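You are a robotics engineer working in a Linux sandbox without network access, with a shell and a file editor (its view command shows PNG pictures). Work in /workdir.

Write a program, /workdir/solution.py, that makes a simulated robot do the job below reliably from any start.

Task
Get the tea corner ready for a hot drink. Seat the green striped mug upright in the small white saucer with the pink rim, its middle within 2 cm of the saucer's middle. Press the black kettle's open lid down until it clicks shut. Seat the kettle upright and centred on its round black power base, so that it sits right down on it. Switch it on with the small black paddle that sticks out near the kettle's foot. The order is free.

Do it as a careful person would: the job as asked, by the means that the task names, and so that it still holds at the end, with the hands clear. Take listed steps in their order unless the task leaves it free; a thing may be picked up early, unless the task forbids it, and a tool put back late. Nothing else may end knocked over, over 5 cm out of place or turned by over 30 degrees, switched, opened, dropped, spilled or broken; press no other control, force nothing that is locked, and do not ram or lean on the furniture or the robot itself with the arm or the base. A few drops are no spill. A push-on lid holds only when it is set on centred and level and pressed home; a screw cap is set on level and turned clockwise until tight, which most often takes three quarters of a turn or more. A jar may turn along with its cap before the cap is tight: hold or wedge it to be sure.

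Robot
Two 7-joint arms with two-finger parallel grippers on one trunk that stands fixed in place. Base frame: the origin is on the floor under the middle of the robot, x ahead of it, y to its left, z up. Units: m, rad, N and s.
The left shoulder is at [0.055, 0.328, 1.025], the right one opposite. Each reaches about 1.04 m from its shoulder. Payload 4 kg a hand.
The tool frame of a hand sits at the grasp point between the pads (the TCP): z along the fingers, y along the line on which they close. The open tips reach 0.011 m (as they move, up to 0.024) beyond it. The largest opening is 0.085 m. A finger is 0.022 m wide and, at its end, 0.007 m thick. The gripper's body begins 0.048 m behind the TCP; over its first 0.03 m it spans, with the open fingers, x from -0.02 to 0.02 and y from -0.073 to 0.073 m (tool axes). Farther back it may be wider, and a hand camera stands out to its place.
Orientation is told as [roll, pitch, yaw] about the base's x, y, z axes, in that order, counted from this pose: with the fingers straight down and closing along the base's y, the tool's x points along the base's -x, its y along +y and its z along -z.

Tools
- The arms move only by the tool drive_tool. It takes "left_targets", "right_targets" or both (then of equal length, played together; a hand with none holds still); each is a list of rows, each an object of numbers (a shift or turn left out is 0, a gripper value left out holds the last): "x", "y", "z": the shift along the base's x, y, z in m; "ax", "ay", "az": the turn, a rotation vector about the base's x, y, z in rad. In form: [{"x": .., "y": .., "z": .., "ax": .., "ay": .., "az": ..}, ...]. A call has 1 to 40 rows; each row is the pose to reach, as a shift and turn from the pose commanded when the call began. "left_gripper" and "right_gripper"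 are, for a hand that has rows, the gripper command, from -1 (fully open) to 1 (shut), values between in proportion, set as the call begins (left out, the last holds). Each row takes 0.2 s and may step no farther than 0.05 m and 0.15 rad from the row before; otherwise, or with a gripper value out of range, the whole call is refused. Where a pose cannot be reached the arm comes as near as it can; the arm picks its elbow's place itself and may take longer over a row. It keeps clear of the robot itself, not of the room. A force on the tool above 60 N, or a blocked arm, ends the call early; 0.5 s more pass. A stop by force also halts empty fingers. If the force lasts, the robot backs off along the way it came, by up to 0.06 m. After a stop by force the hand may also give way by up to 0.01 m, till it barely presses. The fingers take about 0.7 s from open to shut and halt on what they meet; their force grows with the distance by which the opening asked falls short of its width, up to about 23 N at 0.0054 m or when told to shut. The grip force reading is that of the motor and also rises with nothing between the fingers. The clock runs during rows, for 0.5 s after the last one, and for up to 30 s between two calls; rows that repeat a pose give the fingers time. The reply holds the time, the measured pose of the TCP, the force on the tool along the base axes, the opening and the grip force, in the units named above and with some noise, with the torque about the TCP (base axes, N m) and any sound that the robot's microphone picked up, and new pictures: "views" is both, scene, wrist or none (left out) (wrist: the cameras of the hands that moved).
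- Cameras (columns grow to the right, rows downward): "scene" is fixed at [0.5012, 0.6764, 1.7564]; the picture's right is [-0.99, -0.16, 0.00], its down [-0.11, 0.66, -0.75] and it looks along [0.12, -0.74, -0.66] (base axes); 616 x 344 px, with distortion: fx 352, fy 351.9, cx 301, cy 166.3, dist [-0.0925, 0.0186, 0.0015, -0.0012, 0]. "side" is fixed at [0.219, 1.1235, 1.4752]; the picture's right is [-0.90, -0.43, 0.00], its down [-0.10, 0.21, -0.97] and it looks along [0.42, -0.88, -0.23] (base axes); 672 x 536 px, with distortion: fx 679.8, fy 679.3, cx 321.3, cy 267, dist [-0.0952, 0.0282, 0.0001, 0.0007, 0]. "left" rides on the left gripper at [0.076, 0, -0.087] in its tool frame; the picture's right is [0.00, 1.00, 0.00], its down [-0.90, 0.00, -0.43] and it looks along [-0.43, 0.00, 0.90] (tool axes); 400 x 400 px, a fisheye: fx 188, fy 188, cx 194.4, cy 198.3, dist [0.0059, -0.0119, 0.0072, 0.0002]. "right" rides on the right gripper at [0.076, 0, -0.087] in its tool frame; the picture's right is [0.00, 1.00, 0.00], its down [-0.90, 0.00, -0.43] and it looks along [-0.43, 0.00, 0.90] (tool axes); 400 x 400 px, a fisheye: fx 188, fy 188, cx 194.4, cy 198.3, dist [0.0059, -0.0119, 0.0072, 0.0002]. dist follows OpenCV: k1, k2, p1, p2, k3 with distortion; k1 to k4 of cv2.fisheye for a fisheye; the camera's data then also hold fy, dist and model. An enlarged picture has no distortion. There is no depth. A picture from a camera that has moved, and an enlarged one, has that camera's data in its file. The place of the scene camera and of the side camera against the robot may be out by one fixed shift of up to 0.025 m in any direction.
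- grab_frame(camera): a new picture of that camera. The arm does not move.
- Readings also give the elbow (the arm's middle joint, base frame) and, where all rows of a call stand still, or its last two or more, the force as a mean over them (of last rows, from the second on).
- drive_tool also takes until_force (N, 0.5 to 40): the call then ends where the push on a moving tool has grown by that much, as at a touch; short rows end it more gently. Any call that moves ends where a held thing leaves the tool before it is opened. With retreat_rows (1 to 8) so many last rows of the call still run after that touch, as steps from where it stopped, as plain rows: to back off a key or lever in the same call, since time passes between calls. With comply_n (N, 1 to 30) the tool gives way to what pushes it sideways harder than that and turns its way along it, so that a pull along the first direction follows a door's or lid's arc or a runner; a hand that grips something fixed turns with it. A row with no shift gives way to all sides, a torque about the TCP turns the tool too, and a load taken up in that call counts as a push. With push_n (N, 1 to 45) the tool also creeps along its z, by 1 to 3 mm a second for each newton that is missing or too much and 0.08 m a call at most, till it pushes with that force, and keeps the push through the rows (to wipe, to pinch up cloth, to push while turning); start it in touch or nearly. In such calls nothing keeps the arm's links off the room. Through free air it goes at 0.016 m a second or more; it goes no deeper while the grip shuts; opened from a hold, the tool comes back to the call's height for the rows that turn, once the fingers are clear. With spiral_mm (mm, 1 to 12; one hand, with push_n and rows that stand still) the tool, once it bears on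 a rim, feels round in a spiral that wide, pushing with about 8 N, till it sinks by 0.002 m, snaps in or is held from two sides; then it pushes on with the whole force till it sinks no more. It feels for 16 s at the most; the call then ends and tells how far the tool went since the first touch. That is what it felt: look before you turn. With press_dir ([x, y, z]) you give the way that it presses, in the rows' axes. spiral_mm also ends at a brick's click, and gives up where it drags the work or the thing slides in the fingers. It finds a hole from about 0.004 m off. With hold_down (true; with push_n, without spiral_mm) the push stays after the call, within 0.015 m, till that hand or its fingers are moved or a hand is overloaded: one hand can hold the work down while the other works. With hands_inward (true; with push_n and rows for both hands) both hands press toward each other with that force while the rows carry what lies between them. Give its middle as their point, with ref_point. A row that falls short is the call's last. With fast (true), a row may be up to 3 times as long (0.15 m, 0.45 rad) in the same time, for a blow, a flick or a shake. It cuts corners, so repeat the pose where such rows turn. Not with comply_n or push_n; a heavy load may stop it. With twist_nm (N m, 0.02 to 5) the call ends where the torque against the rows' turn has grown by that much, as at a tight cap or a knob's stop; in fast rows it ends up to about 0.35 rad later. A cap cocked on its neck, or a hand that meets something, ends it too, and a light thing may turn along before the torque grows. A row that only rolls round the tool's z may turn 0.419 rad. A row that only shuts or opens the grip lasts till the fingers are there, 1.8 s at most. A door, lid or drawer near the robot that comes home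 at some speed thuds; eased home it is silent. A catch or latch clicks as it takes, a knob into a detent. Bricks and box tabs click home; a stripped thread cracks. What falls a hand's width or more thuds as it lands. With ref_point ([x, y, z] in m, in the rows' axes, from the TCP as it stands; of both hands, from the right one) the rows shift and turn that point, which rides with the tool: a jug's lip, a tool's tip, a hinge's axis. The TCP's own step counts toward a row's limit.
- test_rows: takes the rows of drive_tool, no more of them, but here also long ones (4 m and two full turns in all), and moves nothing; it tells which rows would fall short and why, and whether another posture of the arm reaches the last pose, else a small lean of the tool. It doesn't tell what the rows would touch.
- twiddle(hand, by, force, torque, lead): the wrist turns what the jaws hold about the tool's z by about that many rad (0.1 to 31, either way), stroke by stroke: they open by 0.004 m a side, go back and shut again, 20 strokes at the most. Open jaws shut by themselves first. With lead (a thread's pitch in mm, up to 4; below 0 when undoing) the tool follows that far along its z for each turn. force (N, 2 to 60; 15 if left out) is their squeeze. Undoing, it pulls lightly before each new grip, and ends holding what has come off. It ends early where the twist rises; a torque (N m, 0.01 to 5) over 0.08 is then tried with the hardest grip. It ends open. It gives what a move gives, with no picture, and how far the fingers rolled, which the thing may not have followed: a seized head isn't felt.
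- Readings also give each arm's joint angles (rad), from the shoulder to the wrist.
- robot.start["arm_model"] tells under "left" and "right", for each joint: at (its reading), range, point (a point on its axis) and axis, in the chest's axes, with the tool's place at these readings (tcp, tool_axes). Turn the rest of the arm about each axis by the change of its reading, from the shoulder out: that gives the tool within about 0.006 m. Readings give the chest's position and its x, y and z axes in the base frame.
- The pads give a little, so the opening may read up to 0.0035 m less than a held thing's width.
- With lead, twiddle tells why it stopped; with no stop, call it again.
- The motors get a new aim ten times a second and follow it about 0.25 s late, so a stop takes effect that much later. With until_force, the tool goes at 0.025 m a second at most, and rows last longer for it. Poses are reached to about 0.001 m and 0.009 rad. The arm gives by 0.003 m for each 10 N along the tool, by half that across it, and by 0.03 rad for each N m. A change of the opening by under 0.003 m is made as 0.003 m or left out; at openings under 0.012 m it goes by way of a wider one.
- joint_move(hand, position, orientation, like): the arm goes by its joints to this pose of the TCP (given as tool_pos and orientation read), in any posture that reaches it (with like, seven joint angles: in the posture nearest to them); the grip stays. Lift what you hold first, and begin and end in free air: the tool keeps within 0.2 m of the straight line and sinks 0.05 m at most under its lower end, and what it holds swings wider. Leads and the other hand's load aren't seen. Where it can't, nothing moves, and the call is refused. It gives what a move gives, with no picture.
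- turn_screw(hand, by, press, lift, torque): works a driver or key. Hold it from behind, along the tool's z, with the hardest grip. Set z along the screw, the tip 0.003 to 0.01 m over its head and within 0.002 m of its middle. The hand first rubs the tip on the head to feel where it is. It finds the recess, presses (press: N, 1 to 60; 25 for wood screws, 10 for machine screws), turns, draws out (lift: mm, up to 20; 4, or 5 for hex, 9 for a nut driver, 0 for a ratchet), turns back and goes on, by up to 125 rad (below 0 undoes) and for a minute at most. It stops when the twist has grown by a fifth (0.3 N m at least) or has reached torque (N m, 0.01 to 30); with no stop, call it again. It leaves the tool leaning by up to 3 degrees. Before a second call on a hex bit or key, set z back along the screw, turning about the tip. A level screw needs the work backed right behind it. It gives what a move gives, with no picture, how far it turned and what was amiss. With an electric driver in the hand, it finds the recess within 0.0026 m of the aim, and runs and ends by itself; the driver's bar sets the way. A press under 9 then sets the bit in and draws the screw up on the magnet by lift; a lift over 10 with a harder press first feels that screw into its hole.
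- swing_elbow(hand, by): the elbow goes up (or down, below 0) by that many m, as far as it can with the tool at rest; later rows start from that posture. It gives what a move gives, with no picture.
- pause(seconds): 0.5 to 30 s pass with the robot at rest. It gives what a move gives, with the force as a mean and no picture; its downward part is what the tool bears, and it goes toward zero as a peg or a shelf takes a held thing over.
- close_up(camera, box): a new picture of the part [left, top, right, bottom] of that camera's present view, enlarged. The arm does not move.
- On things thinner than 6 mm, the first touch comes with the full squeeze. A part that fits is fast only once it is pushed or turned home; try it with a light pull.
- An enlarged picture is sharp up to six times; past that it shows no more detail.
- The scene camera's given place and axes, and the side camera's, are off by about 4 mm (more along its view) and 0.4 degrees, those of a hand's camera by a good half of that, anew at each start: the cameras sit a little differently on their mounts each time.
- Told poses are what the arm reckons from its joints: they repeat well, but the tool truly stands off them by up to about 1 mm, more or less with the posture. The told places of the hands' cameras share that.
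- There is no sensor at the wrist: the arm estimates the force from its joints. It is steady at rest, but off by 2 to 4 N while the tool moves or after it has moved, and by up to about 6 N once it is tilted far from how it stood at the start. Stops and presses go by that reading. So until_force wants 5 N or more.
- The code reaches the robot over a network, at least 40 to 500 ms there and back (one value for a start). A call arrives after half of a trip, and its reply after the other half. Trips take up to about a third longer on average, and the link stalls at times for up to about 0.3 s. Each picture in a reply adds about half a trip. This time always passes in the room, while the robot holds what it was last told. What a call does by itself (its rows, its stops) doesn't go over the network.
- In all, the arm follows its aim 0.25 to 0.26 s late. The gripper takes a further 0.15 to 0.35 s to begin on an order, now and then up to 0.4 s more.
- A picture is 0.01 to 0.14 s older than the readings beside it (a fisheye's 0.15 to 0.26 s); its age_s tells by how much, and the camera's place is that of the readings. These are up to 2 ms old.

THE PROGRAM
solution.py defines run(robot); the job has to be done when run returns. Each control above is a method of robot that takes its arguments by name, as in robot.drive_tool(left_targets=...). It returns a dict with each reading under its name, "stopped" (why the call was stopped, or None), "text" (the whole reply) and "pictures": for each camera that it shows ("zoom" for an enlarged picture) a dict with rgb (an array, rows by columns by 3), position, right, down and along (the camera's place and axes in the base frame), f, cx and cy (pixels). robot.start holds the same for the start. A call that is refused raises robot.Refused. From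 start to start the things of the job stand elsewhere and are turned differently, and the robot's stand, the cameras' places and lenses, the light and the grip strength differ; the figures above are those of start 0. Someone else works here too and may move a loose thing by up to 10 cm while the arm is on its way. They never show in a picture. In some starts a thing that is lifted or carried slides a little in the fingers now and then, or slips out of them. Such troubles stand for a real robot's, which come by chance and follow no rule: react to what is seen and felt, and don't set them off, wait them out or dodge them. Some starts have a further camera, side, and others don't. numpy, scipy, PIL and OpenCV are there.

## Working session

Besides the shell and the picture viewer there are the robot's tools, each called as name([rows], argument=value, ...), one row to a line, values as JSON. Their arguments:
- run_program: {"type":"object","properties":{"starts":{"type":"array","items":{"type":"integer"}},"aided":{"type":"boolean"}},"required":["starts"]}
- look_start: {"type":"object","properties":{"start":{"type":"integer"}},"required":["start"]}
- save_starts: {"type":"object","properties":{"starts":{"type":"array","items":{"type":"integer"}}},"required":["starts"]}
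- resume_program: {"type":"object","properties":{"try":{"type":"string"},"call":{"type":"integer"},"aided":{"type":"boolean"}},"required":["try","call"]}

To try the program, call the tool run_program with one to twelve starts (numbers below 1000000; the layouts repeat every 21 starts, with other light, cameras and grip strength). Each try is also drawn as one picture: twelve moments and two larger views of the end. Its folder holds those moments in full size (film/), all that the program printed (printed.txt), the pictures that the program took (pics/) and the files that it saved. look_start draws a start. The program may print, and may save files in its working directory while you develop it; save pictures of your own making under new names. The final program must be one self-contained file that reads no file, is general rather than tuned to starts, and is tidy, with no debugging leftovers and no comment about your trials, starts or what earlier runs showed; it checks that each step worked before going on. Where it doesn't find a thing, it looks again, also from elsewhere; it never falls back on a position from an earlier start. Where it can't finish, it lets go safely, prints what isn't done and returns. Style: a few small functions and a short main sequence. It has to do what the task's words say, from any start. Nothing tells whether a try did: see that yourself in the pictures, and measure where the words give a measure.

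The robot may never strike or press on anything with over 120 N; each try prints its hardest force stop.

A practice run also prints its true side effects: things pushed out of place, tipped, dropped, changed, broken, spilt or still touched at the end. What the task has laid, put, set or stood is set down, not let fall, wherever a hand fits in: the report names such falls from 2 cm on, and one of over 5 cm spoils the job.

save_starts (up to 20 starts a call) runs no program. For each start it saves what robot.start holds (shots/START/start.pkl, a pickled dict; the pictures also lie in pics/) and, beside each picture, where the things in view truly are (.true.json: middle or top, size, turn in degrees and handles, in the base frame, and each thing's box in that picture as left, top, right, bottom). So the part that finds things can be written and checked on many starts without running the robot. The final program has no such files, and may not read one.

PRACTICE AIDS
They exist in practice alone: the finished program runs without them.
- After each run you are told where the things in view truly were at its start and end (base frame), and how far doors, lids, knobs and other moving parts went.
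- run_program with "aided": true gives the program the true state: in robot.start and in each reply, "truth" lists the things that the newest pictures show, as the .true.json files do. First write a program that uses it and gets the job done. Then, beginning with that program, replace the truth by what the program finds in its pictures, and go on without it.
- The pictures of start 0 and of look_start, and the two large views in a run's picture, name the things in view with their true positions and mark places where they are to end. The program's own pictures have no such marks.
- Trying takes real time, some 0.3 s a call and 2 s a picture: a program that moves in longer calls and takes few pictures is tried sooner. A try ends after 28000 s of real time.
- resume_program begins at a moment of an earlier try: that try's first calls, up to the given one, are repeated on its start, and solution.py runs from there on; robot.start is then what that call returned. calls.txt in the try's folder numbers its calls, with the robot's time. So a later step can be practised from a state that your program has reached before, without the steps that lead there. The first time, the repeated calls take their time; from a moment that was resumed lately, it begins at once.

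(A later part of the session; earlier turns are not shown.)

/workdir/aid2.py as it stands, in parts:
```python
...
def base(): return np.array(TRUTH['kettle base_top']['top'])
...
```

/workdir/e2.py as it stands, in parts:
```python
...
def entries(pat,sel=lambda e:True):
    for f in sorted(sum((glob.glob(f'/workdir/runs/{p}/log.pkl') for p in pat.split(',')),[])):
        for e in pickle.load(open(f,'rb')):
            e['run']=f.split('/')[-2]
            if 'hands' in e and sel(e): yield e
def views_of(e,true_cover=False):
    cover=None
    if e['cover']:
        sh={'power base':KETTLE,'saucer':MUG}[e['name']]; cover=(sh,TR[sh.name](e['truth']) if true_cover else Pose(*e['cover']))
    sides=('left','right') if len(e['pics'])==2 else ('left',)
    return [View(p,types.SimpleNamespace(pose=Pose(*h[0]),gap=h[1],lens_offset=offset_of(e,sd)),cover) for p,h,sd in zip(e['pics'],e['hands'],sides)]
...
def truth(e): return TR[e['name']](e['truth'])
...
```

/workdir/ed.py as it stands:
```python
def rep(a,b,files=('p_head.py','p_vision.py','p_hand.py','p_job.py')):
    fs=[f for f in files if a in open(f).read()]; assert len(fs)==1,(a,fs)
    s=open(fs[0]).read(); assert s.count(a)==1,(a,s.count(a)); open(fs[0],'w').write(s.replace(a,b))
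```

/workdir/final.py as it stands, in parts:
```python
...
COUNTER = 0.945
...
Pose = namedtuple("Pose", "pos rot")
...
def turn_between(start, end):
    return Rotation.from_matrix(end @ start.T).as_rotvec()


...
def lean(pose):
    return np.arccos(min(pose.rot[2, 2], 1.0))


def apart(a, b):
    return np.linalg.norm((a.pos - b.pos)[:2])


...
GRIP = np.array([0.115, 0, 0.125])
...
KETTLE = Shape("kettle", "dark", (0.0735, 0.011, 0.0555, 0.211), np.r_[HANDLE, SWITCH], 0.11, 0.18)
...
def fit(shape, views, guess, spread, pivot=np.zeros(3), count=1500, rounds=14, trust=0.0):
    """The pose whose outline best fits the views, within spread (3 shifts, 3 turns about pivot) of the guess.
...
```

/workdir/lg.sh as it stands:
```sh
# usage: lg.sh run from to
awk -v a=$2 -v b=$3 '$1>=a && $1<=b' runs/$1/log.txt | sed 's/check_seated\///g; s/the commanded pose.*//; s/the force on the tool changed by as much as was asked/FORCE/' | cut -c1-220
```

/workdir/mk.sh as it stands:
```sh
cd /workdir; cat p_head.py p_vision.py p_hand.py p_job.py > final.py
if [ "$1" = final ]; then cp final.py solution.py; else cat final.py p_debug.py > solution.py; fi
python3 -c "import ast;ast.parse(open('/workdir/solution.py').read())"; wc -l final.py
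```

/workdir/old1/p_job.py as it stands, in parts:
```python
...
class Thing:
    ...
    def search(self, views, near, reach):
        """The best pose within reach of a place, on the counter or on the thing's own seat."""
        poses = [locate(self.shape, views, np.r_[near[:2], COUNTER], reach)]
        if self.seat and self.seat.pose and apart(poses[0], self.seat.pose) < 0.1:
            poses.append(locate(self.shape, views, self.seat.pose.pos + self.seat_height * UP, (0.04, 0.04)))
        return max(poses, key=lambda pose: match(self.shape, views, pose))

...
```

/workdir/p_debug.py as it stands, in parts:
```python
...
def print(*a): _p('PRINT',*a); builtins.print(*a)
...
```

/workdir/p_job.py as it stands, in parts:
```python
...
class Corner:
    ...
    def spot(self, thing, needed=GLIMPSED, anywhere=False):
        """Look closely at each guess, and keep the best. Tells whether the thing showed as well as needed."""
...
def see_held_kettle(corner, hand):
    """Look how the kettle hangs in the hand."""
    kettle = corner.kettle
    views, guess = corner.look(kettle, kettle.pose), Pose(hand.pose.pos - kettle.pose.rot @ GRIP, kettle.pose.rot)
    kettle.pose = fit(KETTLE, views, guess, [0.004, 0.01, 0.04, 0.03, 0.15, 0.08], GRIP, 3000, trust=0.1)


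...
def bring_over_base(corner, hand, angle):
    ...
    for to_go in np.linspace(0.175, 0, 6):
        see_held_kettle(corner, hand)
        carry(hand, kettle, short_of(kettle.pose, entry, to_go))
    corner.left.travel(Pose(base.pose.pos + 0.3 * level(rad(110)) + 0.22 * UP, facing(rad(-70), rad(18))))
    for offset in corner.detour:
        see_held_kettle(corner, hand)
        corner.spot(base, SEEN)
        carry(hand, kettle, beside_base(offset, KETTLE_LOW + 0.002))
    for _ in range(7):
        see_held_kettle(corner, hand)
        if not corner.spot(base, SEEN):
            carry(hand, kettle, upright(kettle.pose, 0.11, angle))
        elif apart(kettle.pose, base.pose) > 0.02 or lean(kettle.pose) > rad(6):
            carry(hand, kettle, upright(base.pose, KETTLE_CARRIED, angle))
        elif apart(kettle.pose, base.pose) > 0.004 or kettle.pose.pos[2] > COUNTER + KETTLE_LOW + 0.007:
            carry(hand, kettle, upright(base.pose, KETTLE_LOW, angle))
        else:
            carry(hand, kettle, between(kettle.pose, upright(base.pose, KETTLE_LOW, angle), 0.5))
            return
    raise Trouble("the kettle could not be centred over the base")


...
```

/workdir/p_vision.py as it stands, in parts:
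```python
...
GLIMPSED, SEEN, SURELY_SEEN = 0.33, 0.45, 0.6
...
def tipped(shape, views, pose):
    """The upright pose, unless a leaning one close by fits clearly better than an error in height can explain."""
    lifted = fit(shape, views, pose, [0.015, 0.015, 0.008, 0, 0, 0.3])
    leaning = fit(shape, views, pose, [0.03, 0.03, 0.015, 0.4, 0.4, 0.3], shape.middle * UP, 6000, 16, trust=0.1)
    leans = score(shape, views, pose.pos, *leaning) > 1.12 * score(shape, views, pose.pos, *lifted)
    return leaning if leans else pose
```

View /workdir/v/a.png

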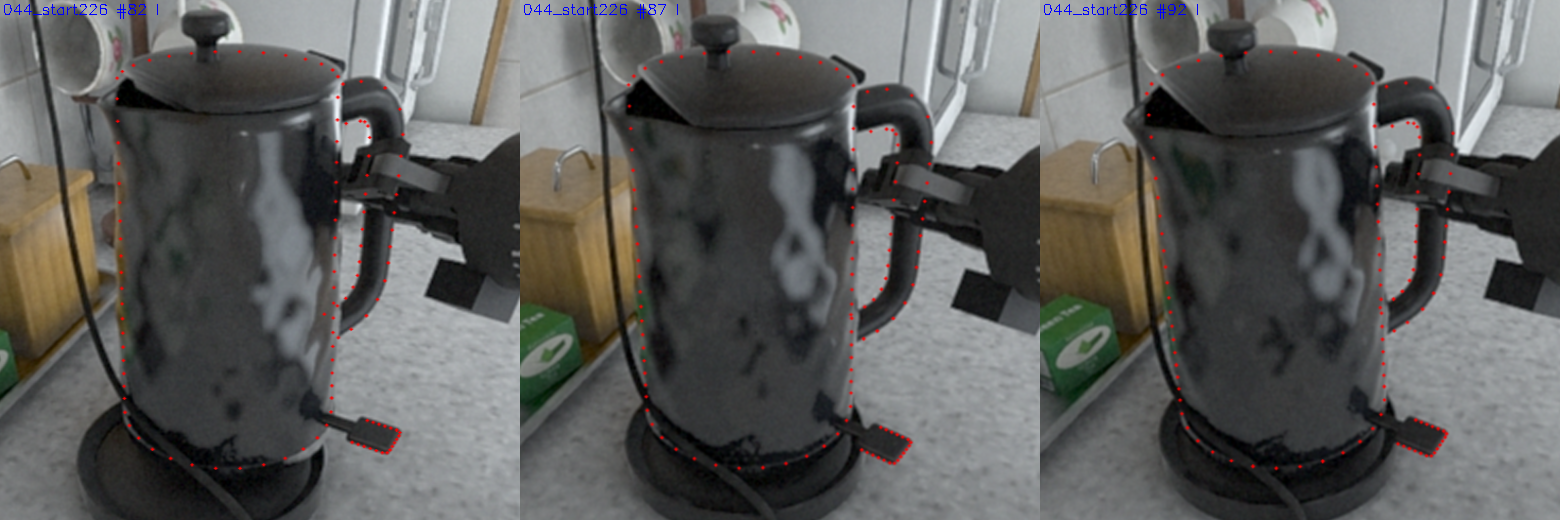

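View /workdir/v/b.png

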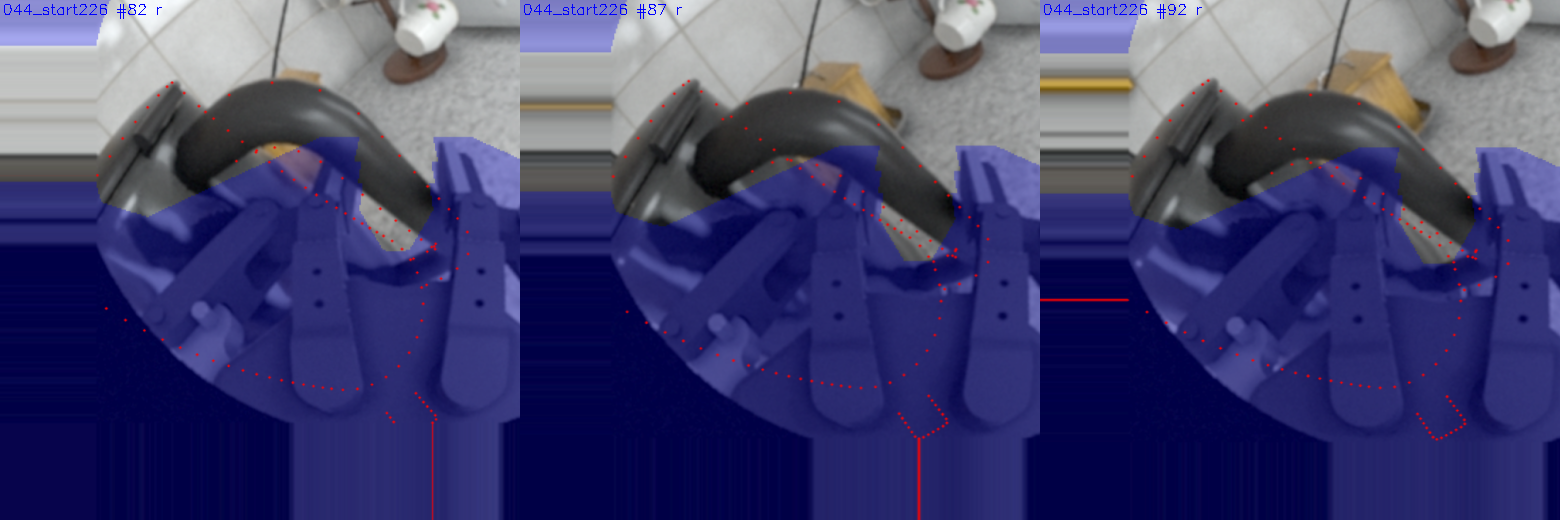

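```bash
cd /workdir && nproc && ls runs/*/log.pkl | cut -d/ -f2 | cut -d_ -f1 | sort | uniq -c | tail -22; cat > w2.py <<'E'
from e2 import *
from multiprocessing import Pool
cv2.setNumThreads(1)
V={'now':([0.004,0.01,0.04,0.03,0.15,0.08],.1),'r.08':([0.004,0.01,0.04,0.08,0.15,0.08],.1),'r.15':([0.004,0.01,0.04,0.15,0.15,0.08],.1),'r.15y.15':([0.004,0.01,0.04,0.15,0.15,0.15],.1)}
def one(e):
    vs=views_of(e); at=Pose(*e['at']); hand=Pose(*e['hands'][1][0]); guess=Pose(hand.pos-at.rot@GRIP,at.rot); t=truth(e)
    out=[]
    for k,(sp,tr) in V.items():
        p=fit(KETTLE,vs,guess,sp,GRIP,3000,trust=tr); out.append(np.r_[(p.pos-t.pos)*1000,np.degrees(turn_between(t.rot,p.rot))])
    return e['run'],e['n'],np.degrees(lean(t)),e['hands'][0][0][0][0]>.55,np.array(out)
if __name__=='__main__':
    es=list(entries(sys.argv[1],lambda e:e['name']=='kettle' and 'see_held' in e['tag'] and 'kettle' in e['truth'] and 'kettle lid' in e['truth'] and 'kettle switch' in e['truth'] and e['hands'][0][0][0][0]>.5))
    with Pool() as P: R=P.map(one,es)
    pickle.dump(R,open('w2.pkl','wb'))
    for r in R:
        d=np.linalg.norm(r[4][:,:2],axis=1)
        if d.max()>5: print(r[0],r[1],'lean %.1f'%r[2],d.round(0))
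    D=np.array([np.linalg.norm(r[4][:,:2],axis=1) for r in R]); print(list(V),len(R),D.mean(0).round(2),np.percentile(D,90,0).round(1),D.max(0).round(1))
E
time python3 w2.py '044*'
```

```text
2
      1 006
      6 007
      6 008
      1 009
      2 010
      1 011
      2 013
      6 014
      6 017
      6 018
     12 019
      5 022
      2 023
      2 024
      4 025
      2 028
      6 032
      4 044
044_start163 94 lean 2.5 [9. 6. 6. 2.]
044_start163 99 lean 4.1 [9. 8. 8. 6.]
044_start163 179 lean 1.8 [6. 6. 4. 3.]
044_start163 184 lean 3.4 [8. 8. 8. 7.]
044_start163 189 lean 3.2 [8. 7. 7. 8.]
044_start163 194 lean 1.5 [1. 2. 7. 7.]
044_start184 86 lean 2.5 [8. 7. 6. 5.]
044_start184 91 lean 4.0 [13.  9. 10.  9.]
044_start184 96 lean 3.9 [8. 7. 8. 7.]
044_start205 86 lean 3.3 [12.  8.  6.  7.]
044_start205 91 lean 4.3 [8. 6. 5. 5.]
044_start205 96 lean 3.9 [8. 7. 3. 3.]
044_start205 101 lean 3.7 [8. 7. 3. 2.]
044_start205 181 lean 1.4 [5. 3. 3. 2.]
044_start205 186 lean 1.8 [9. 6. 4. 5.]
044_start205 191 lean 2.2 [8. 7. 3. 3.]
044_start205 224 lean 2.9 [9. 6. 3. 2.]
044_start205 405 lean 2.1 [5. 5. 6. 5.]
044_start205 420 lean 1.8 [8. 3. 6. 3.]
044_start205 425 lean 2.2 [7. 6. 5. 5.]
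044_start226 87 lean 3.9 [13.  6.  5.  3.]
044_start226 92 lean 4.7 [12.  5.  5.  5.]
044_start226 156 lean 2.5 [4. 3. 5. 3.]
044_start226 181 lean 3.1 [10.  8.  7.  6.]
044_start226 186 lean 3.6 [6. 6. 6. 6.]
['now', 'r.08', 'r.15', 'r.15y.15'] 60 [4.83 4.07 3.8  3.49] [9.2 7.4 6.6 6.4] [13.   8.8  9.8  8.8]
real	0m54.378s
user	1m40.736s
sys	0m0.545s
```

```bash
cd /workdir && time python3 w2.py '032*,028*,025*,024*,023*,022*,019*'; ls runs | cut -d_ -f1 | uniq -c | tail -22 | tr '\n' ' '
```

```text
019_start21 63 lean 1.8 [6. 6. 6. 6.]
019_start21 68 lean 0.8 [9. 4. 5. 5.]
019_start43 61 lean 0.6 [6. 7. 7. 7.]
019_start43 66 lean 0.7 [6. 3. 2. 5.]
019_start45 62 lean 1.2 [ 5.  5. 10. 10.]
019_start45 67 lean 1.3 [ 9.  9. 10. 10.]
019_start51 84 lean 0.6 [5. 5. 5. 5.]
019_start54 67 lean 0.9 [6. 6. 6. 6.]
019_start55 68 lean 0.6 [2. 6. 4. 2.]
019_start58 78 lean 2.2 [2. 6. 2. 6.]
019_start58 83 lean 1.6 [6. 4. 5. 4.]
019_start60 61 lean 0.0 [5. 4. 5. 5.]
019_start60 66 lean 0.8 [6. 6. 5. 5.]
022_start108 60 lean 0.0 [3. 4. 4. 6.]
022_start108 65 lean 1.3 [7. 8. 6. 7.]
022_start108 70 lean 1.2 [4. 5. 9. 9.]
022_start43 61 lean 0.8 [2. 8. 7. 9.]
022_start43 66 lean 1.1 [3. 7. 7. 2.]
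023_start16 76 lean 0.0 [2. 3. 3. 6.]
023_start16 86 lean 1.1 [6. 6. 6. 6.]
023_start16 96 lean 1.2 [5. 5. 5. 3.]
023_start58 99 lean 1.7 [4. 4. 5. 5.]
024_start37 61 lean 2.5 [5. 6. 6. 6.]
024_start37 66 lean 1.4 [5. 6. 6. 6.]
024_start37 71 lean 1.7 [5. 5. 5. 5.]
024_start37 76 lean 3.5 [16.  8.  8.  8.]
024_start37 81 lean 5.2 [13. 10.  9. 10.]
024_start37 86 lean 3.9 [12.  7.  6.  7.]
024_start58 76 lean 3.8 [13.  9.  9.  3.]
024_start58 81 lean 3.4 [11.  6.  7.  4.]
024_start58 86 lean 4.0 [10.  6.  7.  7.]
025_start16 83 lean 3.2 [7. 5. 5. 5.]
025_start16 88 lean 3.4 [5. 6. 4. 4.]
025_start16 93 lean 3.0 [10.  4.  4.  3.]
025_start16 98 lean 3.5 [8. 6. 6. 6.]
025_start16 107 lean 2.9 [7. 6. 6. 6.]
025_start37 63 lean 2.3 [5. 5. 4. 5.]
025_start37 68 lean 1.4 [5. 5. 6. 6.]
025_start37 73 lean 1.2 [5. 4. 5. 5.]
025_start37 78 lean 1.4 [6. 4. 4. 4.]
025_start37 83 lean 3.3 [9. 7. 8. 7.]
025_start37 88 lean 4.0 [ 9. 11. 11.  9.]
025_start37 93 lean 5.4 [9. 9. 8. 8.]
025_start37 98 lean 3.8 [11. 11.  7.  6.]
025_start37 103 lean 4.2 [11.  9.  8.  6.]
025_start52 63 lean 1.1 [3. 5. 3. 6.]
025_start52 78 lean 1.1 [10. 10. 10. 10.]
025_start52 83 lean 2.8 [10. 11. 11. 12.]
025_start52 88 lean 2.9 [10. 11. 11. 11.]
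025_start58 83 lean 2.9 [10.  3.  3.  2.]
025_start58 88 lean 3.7 [7. 4. 6. 3.]
025_start58 93 lean 3.0 [10.  3.  3.  2.]
025_start58 98 lean 2.6 [5. 2. 1. 1.]
028_start128 76 lean 1.3 [4. 7. 7. 7.]
028_start130 71 lean 0.7 [3. 5. 4. 6.]
032_start115 80 lean 2.3 [5. 6. 6. 6.]
032_start128 92 lean 1.9 [3. 2. 3. 7.]
032_start130 83 lean 1.1 [3. 5. 4. 5.]
032_start130 88 lean 0.9 [2. 5. 2. 5.]
032_start16 95 lean 3.0 [11.  8.  9.  2.]
032_start16 100 lean 3.4 [13.  6.  6.  2.]
032_start16 180 lean 1.5 [5. 4. 5. 3.]
032_start16 185 lean 2.3 [7. 5. 3. 3.]
032_start16 195 lean 2.0 [5. 6. 5. 5.]
032_start51 89 lean 0.8 [2. 2. 3. 7.]
['now', 'r.08', 'r.15', 'r.15y.15'] 132 [4.53 4.28 4.2  4.12] [9.8 7.5 7.9 7.1] [16.1 11.2 11.2 11.5]
      2 023       2 024       4 025      12 026      12 027       2 028       1 029       1 030       1 031       6 032      12 033      12 034       1 035       1 036       1 037       1 038       1 039       1 040       1 041       1 042      12 043       4 044 
real	1m55.708s
user	3m34.476s
sys	0m8.480s
```

```bash
cd /workdir && sh lg.sh 044_start205 170 365 | sed 's/ q \[[^]]*\] / /' | cut -c1-190 | grep -v " travel "
```

```text
170 #107 r d let_go [ 0.639 -0.29   1.131] F [ 4. -1.  3.] gap 0.0635 
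170   V find near #109 kettle [ 0.808 -0.264  0.961] yaw -133 lean 0.0 M0.74 0.80z 0.69 ERR [ 4. -2.  0.] [ 0.  0. -1.]
170   V check_seated near #111 power base [ 0.803 -0.258  0.945] yaw 50 lean 0.0 M0.51 0.63z 0.37z ERR [-1. -1.  0.]
170   V check_seated wide #113 power base [ 0.805 -0.258  0.945] yaw 161 lean 0.0 M0.47 0.60 0.29 ERR [ 1. -1.  0.]
170   V check_seated near #115 power base [ 0.803 -0.258  0.945] yaw -101 lean 0.0 M0.52 0.64z 0.36z ERR [-1. -1.  0.]
170   SEATED kettle off 10.3 lean 0.0 TRUE off 5.5 z 16.0 lean 0.0
170 PRINT Seat the kettle on its base: the kettle does not stand in the middle of the power base.
192 STEP seat_kettle
192   V find near #123 kettle [ 0.806 -0.26   0.961] yaw -132 lean 0.0 M0.51 0.65z 0.42z ERR [1. 2. 0.] [0. 0. 0.]
192   V find wide #125 kettle [ 0.808 -0.256  0.961] yaw -132 lean 0.0 M0.49 0.69 0.36 ERR [3. 6. 0.] [0. 0. 0.]
192   V find near #127 kettle [ 0.806 -0.259  0.961] yaw -131 lean 0.0 M0.51 0.66z 0.40z ERR [2. 3. 0.] [0. 0. 1.]
192   V spot near #129 power base [ 0.805 -0.254  0.945] yaw 106 lean 0.0 M0.69 0.67z 0.69z ERR [1. 3. 0.]
213   V approach near #133 kettle [ 0.806 -0.264  0.961] yaw -133 lean 0.0 M0.70 0.63z 0.71 ERR [ 1. -2.  0.] [ 0.  0. -1.]
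218 #134 r d approach [ 0.686 -0.309  1.099] F [-0.  0.  3.] gap 0.0623 
218   V approach near #136 kettle [ 0.806 -0.264  0.961] yaw -133 lean 0.0 M0.65 0.60z 0.65 ERR [ 1. -2.  0.] [ 0.  0. -1.]
224 #137 r d seat_kettle [ 0.726 -0.348  1.086] F [-2.  0.  4.] gap 0.0623 
226 #138 r d grasp [ 0.725 -0.348  1.085] F [ 0. -3.  3.] gap 0.0400 
228 #139 r d carry [ 0.727 -0.348  1.108] F [  0.  -2. -13.] gap 0.0400 
228   V held #141 kettle [ 0.809 -0.26   0.988] yaw -132 lean 2.7 M0.35 0.57z 0.28 ERR [2. 2. 1.] [ 0. -1.  0.] BASE {'top': [0.807, -0.256, 0.962], 'yaw': -11.0}
232 #142 r d carry [ 0.727 -0.348  1.112] F [  0.  -2. -13.] gap 0.0400 
232   V held #144 kettle [ 0.811 -0.261  0.993] yaw -132 lean 3.0 M0.37 0.60z 0.30 ERR [2. 2. 2.] [ 0. -1.  1.] BASE {'top': [0.808, -0.256, 0.962], 'yaw': -11.0}
235 #145 r d carry [ 0.726 -0.348  1.112] F [ -1.  -2. -12.] gap 0.0400 
235   V held #147 kettle [ 0.811 -0.263  0.993] yaw -133 lean 2.7 M0.36 0.57z 0.30 ERR [ 1. -0.  1.] [-1. -1.  0.] BASE {'top': [0.808, -0.256, 0.962], 'yaw': -11.0}
238 #148 r d carry [ 0.724 -0.353  1.111] F [ -0.  -0. -12.] gap 0.0400 
238   V held #150 kettle [ 0.809 -0.268  0.992] yaw -133 lean 2.9 M0.38 0.59z 0.32 ERR [ 1. -0.  0.] [-1. -1. -0.] BASE {'top': [0.808, -0.256, 0.962], 'yaw': -11.0}
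241 #151 r d carry [ 0.706 -0.383  1.112] F [ -0.  -0. -12.] gap 0.0400 
241   V held #153 kettle [ 0.792 -0.297  0.993] yaw -132 lean 3.0 M0.43 0.65z 0.37 ERR [4. 0. 2.] [-0. -2.  0.] BASE {'top': [0.808, -0.256, 0.962], 'yaw': -11.0}
244 #154 r d carry [ 0.689 -0.413  1.112] F [  1.  -0. -11.] gap 0.0400 
244   V held #156 kettle [ 0.77  -0.33   0.989] yaw -132 lean 1.7 M0.41 0.64z 0.36 ERR [ 4. -1.  1.] [-1. -2. -0.] BASE {'top': [0.808, -0.256, 0.962], 'yaw': -11.0}
247 #157 r d carry [ 0.673 -0.441  1.111] F [ -0.   1. -12.] gap 0.0400 
253   V held #161 kettle [ 0.75  -0.358  0.986] yaw -131 lean 0.8 M0.55 0.79z 0.35 ERR [ 3. -2.  0.] [-1. -1. -1.] BASE {'top': [0.808, -0.256, 0.962], 'yaw': -11.0}
253   V spot near #163 power base [ 0.809 -0.251  0.945] yaw -142 lean 0.0 M0.81 0.81z 0.00z ERR [1. 5. 0.]
257 #164 r d carry [ 0.677 -0.436  1.1  ] F [ -0.  -2. -11.] gap 0.0400 
257   V held #166 kettle [ 0.752 -0.35   0.976] yaw -130 lean 0.4 M0.53 0.75z 0.34 ERR [ 3. -2.  0.] [-1. -1. -1.] BASE {'top': [0.808, -0.256, 0.962], 'yaw': -11.0}
257   V spot near #168 power base [ 0.809 -0.251  0.945] yaw -141 lean 0.0 M0.80 0.80z 0.00z ERR [1. 5. 0.]
261 #169 r d carry [ 0.713 -0.401  1.099] F [  0.  -3. -11.] gap 0.0400 
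261   V held #171 kettle [ 0.789 -0.314  0.976] yaw -130 lean 0.6 M0.52 0.72z 0.34 ERR [ 2. -1.  1.] [-1. -1. -1.] BASE {'top': [0.808, -0.256, 0.962], 'yaw': -11.0}
261   V spot near #173 power base [ 0.809 -0.251  0.945] yaw 5 lean 0.0 M0.80 0.80z 0.00z ERR [1. 5. 0.]
265 #174 r d carry [ 0.74  -0.373  1.1  ] F [ -1.  -1. -11.] gap 0.0400 
265   V held #176 kettle [ 0.815 -0.285  0.976] yaw -130 lean 0.2 M0.50 0.71z 0.31 ERR [ 2. -0.  1.] [-0. -1. -0.] BASE {'top': [0.808, -0.256, 0.962], 'yaw': -11.0}
265   V spot near #178 power base [ 0.809 -0.253  0.945] yaw 6 lean 0.0 M0.78 0.78z 0.00z ERR [1. 3. 0.]
269 #179 r d carry [ 0.736 -0.344  1.1  ] F [ -1.  -3. -11.] gap 0.0400 
269   V held #181 kettle [ 0.82  -0.264  0.975] yaw -133 lean 0.9 M0.47 0.69z 0.22 ERR [-0.  1. -1.] [0. 1. 0.] BASE {'top': [0.808, -0.256, 0.962], 'yaw': -11.0}
269   V spot near #183 power base [ 0.809 -0.255  0.945] yaw 44 lean 0.0 M0.61 0.61z 0.00z ERR [1. 1. 0.]
274 #184 r d carry [ 0.732 -0.341  1.1  ] F [  0.  -0. -15.] gap 0.0400 
274   V held #186 kettle [ 0.817 -0.259  0.976] yaw -133 lean 1.0 M0.47 0.71z 0.19 ERR [ 1.  2. -1.] [0. 1. 0.] BASE {'top': [0.808, -0.256, 0.962], 'yaw': -11.0}
274   V spot near #188 power base [ 0.809 -0.254  0.945] yaw -73 lean 0.0 M0.62 0.62z 0.00z ERR [1. 2. 0.]
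278 #189 r d carry [ 0.73  -0.342  1.1  ] F [ -0.  -2. -12.] gap 0.0400 
278   V held #191 kettle [ 0.812 -0.258  0.975] yaw -132 lean 0.9 M0.49 0.73z 0.19 ERR [-0.  1. -1.] [ 0.  1. -0.] BASE {'top': [0.808, -0.256, 0.962], 'yaw': -11.0}
278   V spot near #193 power base [ 0.809 -0.255  0.945] yaw -153 lean 0.0 M0.61 0.61z 0.00z ERR [1. 1. 0.]
282 #194 r d carry [ 0.732 -0.343  1.098] F [  0.  -1. -10.] gap 0.0400 
282   V held #196 kettle [ 0.812 -0.258  0.973] yaw -132 lean 0.1 M0.49 0.74z 0.19 ERR [-0. -0. -2.] [ 0.  2. -2.] BASE {'top': [0.808, -0.256, 0.962], 'yaw': -11.0}
282   V spot near #198 power base [ 0.807 -0.249  0.945] yaw -149 lean 0.0 M0.72 0.72z 0.00z ERR [-1.  7.  0.]
286 #199 r d carry [ 0.731 -0.337  1.099] F [ -0.  -2. -12.] gap 0.0400 
286   V held #201 kettle [ 0.813 -0.252  0.977] yaw -132 lean 0.9 M0.49 0.72z 0.22 ERR [0. 2. 1.] [ 1.  2. -1.] BASE {'top': [0.808, -0.256, 0.962], 'yaw': -11.0}
286   V spot near #203 power base [ 0.809 -0.254  0.945] yaw -37 lean 0.0 M0.50 0.64z -0.02z ERR [1. 2. 0.]
286   V spot wide #205 power base [ 0.897 -0.282  0.945] yaw 118 lean 0.0 M0.19 0.15 0.22 ERR [ 89. -26.   0.]
286   V spot near #207 power base [ 0.908 -0.28   0.945] yaw 162 lean 0.0 M0.22 0.20z 0.23z ERR [100. -24.   0.]
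293 #208 r d carry [ 0.732 -0.342  1.098] F [  1.  -1. -10.] gap 0.0400 
293   V held #210 kettle [ 0.809 -0.255  0.973] yaw -130 lean 0.3 M0.48 0.71z 0.21 ERR [1. 1. 0.] [ 1.  1. -2.] BASE {'top': [0.808, -0.256, 0.962], 'yaw': -11.0}
293   V spot near #212 power base [ 0.808 -0.251  0.945] yaw 103 lean 0.0 M0.62 0.70z -0.00z ERR [0. 5. 0.]
297 #213 r d carry [ 0.732 -0.339  1.098] F [ -1.  -2. -10.] gap 0.0400 
297   V held #215 kettle [ 0.808 -0.253  0.973] yaw -130 lean 0.8 M0.49 0.71z 0.22 ERR [ 0. -1. -1.] [-0.  1. -1.] BASE {'top': [0.808, -0.256, 0.962], 'yaw': -11.0}
297   V spot near #217 power base [ 0.809 -0.255  0.945] yaw 129 lean 0.0 M0.43 0.56z -0.02z ERR [1. 1. 0.]
297   V spot wide #219 power base [ 0.897 -0.278  0.945] yaw 18 lean 0.0 M0.21 0.17 0.23 ERR [ 89. -22.   0.]
297   V spot near #221 power base [ 0.908 -0.276  0.945] yaw -95 lean 0.0 M0.21 0.19z 0.23z ERR [100. -20.   0.]
305 #222 r d carry [ 0.732 -0.341  1.179] F [  1.  -1. -12.] gap 0.0400 
305   V held #224 kettle [ 0.797 -0.247  1.059] yaw -125 lean 0.7 M0.48 0.66z 0.20 ERR [ 6. -6.  4.] [-2. -2. -3.] BASE {'top': [0.812, -0.252, 0.962], 'yaw': -16.0}
305   V spot near #226 power base [ 0.814 -0.251  0.945] yaw 154 lean 0.0 M0.63 0.67z -0.00z ERR [2. 1. 0.]
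311 #227 r d carry [ 0.741 -0.338  1.095] F [-2. -2. -7.] gap 0.0400 
311 PRINT Seat the kettle on its base: the kettle could not be centred over the base.
313 #228 r d clear_hands [ 0.74  -0.339  1.086] F [-1. -3. -7.] gap 0.0381 ["stopped in row 7 (right hand): FORCE; 
316 #229 r d let_go [ 0.739 -0.34   1.083] F [-2. -2.  5.] gap 0.0620 
318 #230 r d let_go [ 0.65  -0.284  1.116] F [ 0. -1.  1.] gap 0.0620 
336 STEP seat_kettle
336   V find near #238 kettle [ 0.816 -0.248  0.961] yaw -134 lean 0.0 M0.54 0.71z 0.44z ERR [ 2. -8. -7.] [-5.  3. -6.]
336   V find wide #240 kettle [ 0.817 -0.246  0.961] yaw -135 lean 0.0 M0.50 0.71 0.37 ERR [ 3. -5. -7.] [-5.  3. -7.]
336   V find near #242 kettle [ 0.816 -0.248  0.961] yaw -133 lean 0.0 M0.55 0.71z 0.46z ERR [ 2. -7. -7.] [-5.  3. -5.]
336   V LEANS #242 kettle [ 0.814 -0.239  0.965] yaw -128 lean 4.2 M0.58 0.73z 0.48z ERR [-0.  1. -3.] [-1.  2. -0.]
336   V spot near #244 power base [ 0.818 -0.249  0.945] yaw -72 lean 0.0 M0.70 0.61z 0.74z ERR [3. 2. 0.]
358   V approach near #248 kettle [ 0.817 -0.256  0.961] yaw -133 lean 0.0 M0.56 0.70z 0.53 ERR [  3. -15.  -7.] [-5.  3. -5.]
358   V LEANS #248 kettle [ 0.817 -0.241  0.969] yaw -129 lean 6.3 M0.68 0.61z 0.69 ERR [ 3. -1.  1.] [ 0. -1. -1.]
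362 #249 r d approach [ 0.692 -0.306  1.094] F [-1. -1.  1.] gap 0.0620 
362   V approach near #251 kettle [ 0.821 -0.258  0.961] yaw -134 lean 0.0 M0.47 0.70z 0.43 ERR [  7. -18.  -7.] [-5.  3. -6.]
362   V LEANS #251 kettle [ 0.816 -0.24   0.968] yaw -128 lean 5.8 M0.53 0.65z 0.50 ERR [2. 0. 0.] [-0. -0. -0.]
362   V approach wide #253 kettle [ 0.863 -0.327  0.961] yaw -172 lean 0.0 M0.47 0.63 0.45 ERR [ 48. -87.  -7.] [ -4.   4. -44.]
362   V approach near #255 kettle [ 0.867 -0.331  0.945] yaw -172 lean 0.0 M0.43 0.44z 0.43 ERR [ 52. -90. -23.] [ -4.   4. -44.]
362   V LEANS #255 kettle [ 0.862 -0.323  0.934] yaw -176 lean 6.0 M0.54 0.42z 0.56 ERR [ 48. -83. -34.] [  2.   7. -48.]
```

```bash
cd /workdir && cat > w3.py <<'E'
import glob,re,numpy as np
T=[];F=[]
for f in sorted(glob.glob('runs/0[1-4][0-9]_*/log.txt')):
    if int(f[5:8])<17: continue
    held=False
    for l in open(f):
        if 'V held' in l and 'kettle [' in l: held=True
        if 'let_go' in l or 'STEP' in l: held=False
        if held and 'power base' in l and ' near ' in l:
            m=re.search(r' M(-?[\d.]+) (.*) ERR \[(.*)\]',l)
            if m:
                e=np.linalg.norm([float(x) for x in m[3].split()][:2])
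                (T if e<12 else F).append((float(m[1]),m[2],round(e),f[5:-8],l.split()[0]))
print(len(T),len(F))
for t in sorted(T)[:14]: print('T',t)
for t in sorted(F)[::-1][:14]: print('F',t)
E
python3 w3.py; grep -L "^The tea corner is ready" runs/0{26,27,33,34,43}_*/printed.txt; grep "kettle" runs/0{26,27,33,34,43}_*/printed.txt
```

```text
207 12
T (0.43, '0.56z -0.02z', 1, '044_start205', '297')
T (0.5, '0.64z -0.02z', 2, '044_start205', '286')
T (0.51, '0.67z 0.05z', 2, '022_start100', '139')
T (0.54, '0.62z 0.01z', 2, '019_start51', '135')
T (0.54, '0.71z 0.03z', 1, '019_start58', '114')
T (0.55, '0.72z -0.01z', 4, '025_start37', '163')
T (0.58, '0.66z -0.01z', 1, '044_start205', '616')
T (0.58, '0.67z -0.00z', 3, '025_start16', '129')
T (0.58, '0.67z 0.00z', 1, '019_start58', '110')
T (0.59, '0.59z 0.00z', 1, '032_start128', '137')
T (0.59, '0.59z 0.00z', 2, '022_start51', '137')
T (0.6, '0.60z 0.00z', 4, '032_start16', '134')
T (0.6, '0.60z 0.00z', 5, '023_start16', '122')
T (0.6, '0.68z 0.00z', 1, '022_start100', '130')
F (0.22, '0.20z 0.23z', 103, '044_start205', '286')
F (0.21, '0.26z 0.19z', 181, '022_start51', '137')
F (0.21, '0.19z 0.23z', 102, '044_start205', '297')
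F (0.21, '0.19z 0.22z', 104, '025_start16', '129')
F (0.2, '0.24z 0.18z', 110, '025_start37', '163')
F (0.2, '0.14z 0.23z', 93, '044_start205', '616')
F (0.19, '0.07z 0.25z', 109, '019_start51', '135')
F (0.16, '0.19z 0.15z', 138, '019_start58', '110')
F (0.16, '0.10z 0.20z', 179, '019_start58', '114')
F (0.15, '0.13z 0.18z', 139, '032_start128', '137')
F (0.14, '0.13z 0.15z', 119, '022_start100', '130')
F (0.14, '0.04z 0.20z', 104, '022_start100', '139')
runs/027_start130/printed.txt
runs/026_start121/printed.txt:Seat the kettle on its base: the kettle does not stand in the middle of the power base.
runs/027_start128/printed.txt:Seat the kettle on its base: the right hand was held up (out of reach).
runs/033_start145/printed.txt:Seat the kettle on its base: the kettle slipped.
runs/043_start163/printed.txt:Seat the kettle on its base: the kettle could not be centred over the base.
```

```bash
cd /workdir && cat ed.py && cat > w4.py <<'E'
from ed import rep
rep('p_job.py','''    """Look how the kettle hangs in the hand."""
    kettle = corner.kettle
''','''    """Look how the kettle hangs in the hand. A cord that presses on its foot can swing it aside."""
    kettle, swing = corner.kettle, (0.15, 0.15, 0.15) if corner.detour else (0.03, 0.15, 0.08)
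''')
rep('p_job.py','[0.004, 0.01, 0.04, 0.03, 0.15, 0.08], GRIP','[0.004, 0.01, 0.04, *swing], GRIP')
rep('p_job.py','''    for _ in range(7):
        see_held_kettle(corner, hand)
        if not corner.spot(base, SEEN):
''','''    for slack in np.linspace(0.004, 0.008, 7):
        see_held_kettle(corner, hand)
        if not corner.spot(base):
''')
rep('p_job.py','apart(kettle.pose, base.pose) > 0.004 or','apart(kettle.pose, base.pose) > slack or')
rep('p_vision.py','    return leaning if leans else pose','    return leaning if leans and leaning.pos[2] > COUNTER else pose')
E
python3 w4.py && for f in p_job.py p_vision.py; do diff old9/$f $f; done; sh mk.sh
```

```text
def rep(a,b,files=('p_head.py','p_vision.py','p_hand.py','p_job.py')):
    fs=[f for f in files if a in open(f).read()]; assert len(fs)==1,(a,fs)
    s=open(fs[0]).read(); assert s.count(a)==1,(a,s.count(a)); open(fs[0],'w').write(s.replace(a,b))
803 final.pyTraceback (most recent call last):
  File "/workdir/w4.py", line 2, in <module>
    rep('p_job.py','''    """Look how the kettle hangs in the hand."""
    ~~~^^^^^^^^^^^^^^^^^^^^^^^^^^^^^^^^^^^^^^^^^^^^^^^^^^^^^^^^^^^^^^^
        kettle = corner.kettle
        ^^^^^^^^^^^^^^^^^^^^^^
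    ''','''    """Look how the kettle hangs in the hand. A cord that presses on its foot can swing it aside."""
    ^^^^^^^^^^^^^^^^^^^^^^^^^^^^^^^^^^^^^^^^^^^^^^^^^^^^^^^^^^^^^^^^^^^^^^^^^^^^^^^^^^^^^^^^^^^^^^^^^^^^^^^^^^^
        kettle, swing = corner.kettle, (0.15, 0.15, 0.15) if corner.detour else (0.03, 0.15, 0.08)
        ^^^^^^^^^^^^^^^^^^^^^^^^^^^^^^^^^^^^^^^^^^^^^^^^^^^^^^^^^^^^^^^^^^^^^^^^^^^^^^^^^^^^^^^^^^
    ''')
    ^^^^
  File "/workdir/ed.py", line 2, in rep
    fs=[f for f in files if a in open(f).read()]; assert len(fs)==1,(a,fs)
                                 ~~~~^^^
FileNotFoundError: [Errno 2] No such file or directory: ' '
```

```bash
cd /workdir && sed -i "s/rep('p_job.py',/rep(/; s/rep('p_vision.py',/rep(/" w4.py && python3 w4.py && for f in p_job.py p_vision.py; do diff old9/$f $f; done; sh mk.sh; grep -h "LEANS" runs/0[123]*/log.txt | cut -c1-150 | awk '{print}' | head -50
```

```text
179,180c179,180
<     """Look how the kettle hangs in the hand."""
<     kettle = corner.kettle
---
>     """Look how the kettle hangs in the hand. A cord that presses on its foot can swing it aside."""
>     kettle, swing = corner.kettle, (0.15, 0.15, 0.15) if corner.detour else (0.03, 0.15, 0.08)
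182c182
<     kettle.pose = fit(KETTLE, views, guess, [0.004, 0.01, 0.04, 0.03, 0.15, 0.08], GRIP, 3000, trust=0.1)
---
>     kettle.pose = fit(KETTLE, views, guess, [0.004, 0.01, 0.04, *swing], GRIP, 3000, trust=0.1)
215c215
<     for _ in range(7):
---
>     for slack in np.linspace(0.004, 0.008, 7):
217c217
<         if not corner.spot(base, SEEN):
---
>         if not corner.spot(base):
221c221
<         elif apart(kettle.pose, base.pose) > 0.004 or kettle.pose.pos[2] > COUNTER + KETTLE_LOW + 0.007:
---
>         elif apart(kettle.pose, base.pose) > slack or kettle.pose.pos[2] > COUNTER + KETTLE_LOW + 0.007:
217c217
<     return leaning if leans else pose
---
>     return leaning if leans and leaning.pos[2] > COUNTER else pose
803 final.py
136   V LEANS #73 kettle [ 0.679 -0.314  0.965] yaw 161 lean 3.5 M0.82 0.76z 0.84 ERR [-2.  4. -1.] [ 1.  1. -0.]
161   V LEANS #88 kettle [ 0.683 -0.315  0.966] yaw 161 lean 4.0 M0.60 0.79z 0.54z ERR [3. 3. 1.] [ 0. -0.  0.]
161   V LEANS #92 kettle [ 0.682 -0.312  0.965] yaw 162 lean 4.1 M0.61 0.77z 0.56z ERR [ 1.  6. -0.] [1. 0. 1.]
185   V LEANS #98 kettle [ 0.68  -0.316  0.968] yaw 162 lean 3.8 M0.87 0.78z 0.88 ERR [-0.  2.  2.] [-0. -0.  0.]
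188   V LEANS #101 kettle [ 0.681 -0.315  0.968] yaw 162 lean 4.1 M0.76 0.77z 0.76 ERR [0. 3. 2.] [ 0. -0.  1.]
195   V LEANS #103 mug [0.802 0.274 0.946] yaw -169 lean 12.3 M0.32 0.35 0.04z ERR [ 81. -41.   1.] [-10.  -8.   9.] tilt 0
256   V LEANS #138 kettle [ 0.761 -0.208  0.957] yaw 160 lean 0.4 M0.57 0.54 0.64z ERR [ 1.  0. -4.] [-0. -0.  0.]
136   V LEANS #96 kettle [ 0.785 -0.275  0.966] yaw -131 lean 5.0 M0.74 0.85z 0.67 ERR [-1.  1.  1.] [ 0.  2. -1.]
247   V LEANS #176 kettle [ 0.784 -0.275  0.966] yaw -130 lean 5.1 M0.51 0.69z 0.48 ERR [-2.  2.  1.] [-0.  1. -1.]
247   V LEANS #180 kettle [ 0.791 -0.277  0.963] yaw -131 lean 3.8 M0.47 0.50z 0.47 ERR [ 5. -1. -2.] [-1. -2. -1.]
228   V LEANS #150 kettle [ 0.777 -0.401  0.958] yaw -132 lean 4.1 M0.53 0.41z 0.54 ERR [ 9. -6. -3.] [-2. -3. -2.]
162   V LEANS #78 kettle [ 0.781 -0.271  0.966] yaw -130 lean 4.4 M0.70 0.82z 0.61 ERR [-0.  1.  1.] [ 0.  1. -1.]
192   V LEANS #93 kettle [ 0.779 -0.271  0.966] yaw -129 lean 4.8 M0.60 0.73z 0.52z ERR [-3.  1.  0.] [-0.  1. -0.]
192   V LEANS #97 kettle [ 0.777 -0.27   0.966] yaw -129 lean 4.7 M0.59 0.71z 0.52z ERR [-4.  2.  0.] [ 0.  1. -0.]
192   V LEANS #99 kettle [ 0.807 -0.318  0.961] yaw 115 lean 4.8 M0.33 0.38z 0.31z ERR [ 25. -46.  -4.] [  -6.   -2. -116.]
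221   V LEANS #105 kettle [ 0.782 -0.27   0.967] yaw -130 lean 3.3 M0.66 0.68z 0.66 ERR [1. 2. 2.] [ 0. -1. -1.]
226   V LEANS #108 kettle [ 0.788 -0.272  0.968] yaw -130 lean 3.2 M0.61 0.60z 0.61 ERR [ 7. -0.  3.] [-1. -3. -1.]
273   V LEANS #134 kettle [ 0.786 -0.273  0.966] yaw -130 lean 4.4 M0.72 0.80z 0.66 ERR [-1.  1.  0.] [ 0.  1. -1.]
388   V LEANS #196 kettle [ 0.786 -0.276  0.964] yaw -131 lean 5.6 M0.74 0.71z 0.75 ERR [-1. -2. -2.] [-1.  1. -2.]
232   V LEANS #130 mug [0.75  0.246 0.938] yaw 33 lean 6.5 M0.30 0.30 0.33z ERR [-17. -51.  -7.] [   8.    1. -111.] tilt 0
233   V LEANS #132 mug [0.847 0.093 0.963] yaw 145 lean 8.1 M0.72 0.78 0.25z ERR [-13.   9.  11.] [5. 7. 1.] tilt 1
247   V LEANS #144 mug [0.861 0.082 0.958] yaw 144 lean 1.2 M0.64 0.64z 0.63z ERR [-0. -2.  6.] [-1. -1. -0.] tilt 1
268   V LEANS #161 mug [0.859 0.083 0.958] yaw 156 lean 0.5 M0.67 0.64z 0.70z ERR [-2. -1.  6.] [-0.  0. 12.] tilt 1
284   V LEANS #171 mug [0.847 0.099 0.962] yaw 147 lean 13.5 M0.63 0.67 0.22z ERR [-13.  15.  10.] [11.  8.  2.] tilt 1
320   V LEANS #194 mug [0.858 0.083 0.957] yaw 146 lean 2.5 M0.79 0.84 0.48z ERR [-5. -2.  5.] [-2.  2. -1.] tilt 2
258   V LEANS #159 mug [0.843 0.095 0.966] yaw 145 lean 12.1 M0.66 0.70 0.26z ERR [-18.  13.  14.] [ 7. 10. -0.] tilt 2
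272   V LEANS #171 mug [0.864 0.081 0.958] yaw 166 lean 3.0 M0.65 0.58z 0.74z ERR [ 2. -1.  6.] [-2. -2. 21.] tilt 2
285   V LEANS #181 mug [0.845 0.076 0.962] yaw 150 lean 10.4 M0.62 0.66 0.23z ERR [-16.  -6.  10.] [-5.  9.  5.] tilt 2
288   V LEANS #184 mug [0.861 0.088 0.957] yaw 148 lean 2.7 M0.69 0.71z 0.54z ERR [-0.  5.  5.] [ 2. -1.  3.] tilt 2
296   V LEANS #189 mug [0.866 0.083 0.955] yaw 150 lean 4.8 M0.73 0.78z 0.40z ERR [5. 1. 3.] [-1. -5.  5.] tilt 2
300   V LEANS #192 mug [0.875 0.087 0.956] yaw 149 lean 10.7 M0.79 0.81 0.57z ERR [13.  5.  4.] [  1. -11.   4.] tilt 2
185   V LEANS #135 kettle [ 0.814 -0.268  0.966] yaw -134 lean 3.7 M0.64 0.57z 0.65 ERR [ 7. -2.  3.] [-1. -2. -2.]
```

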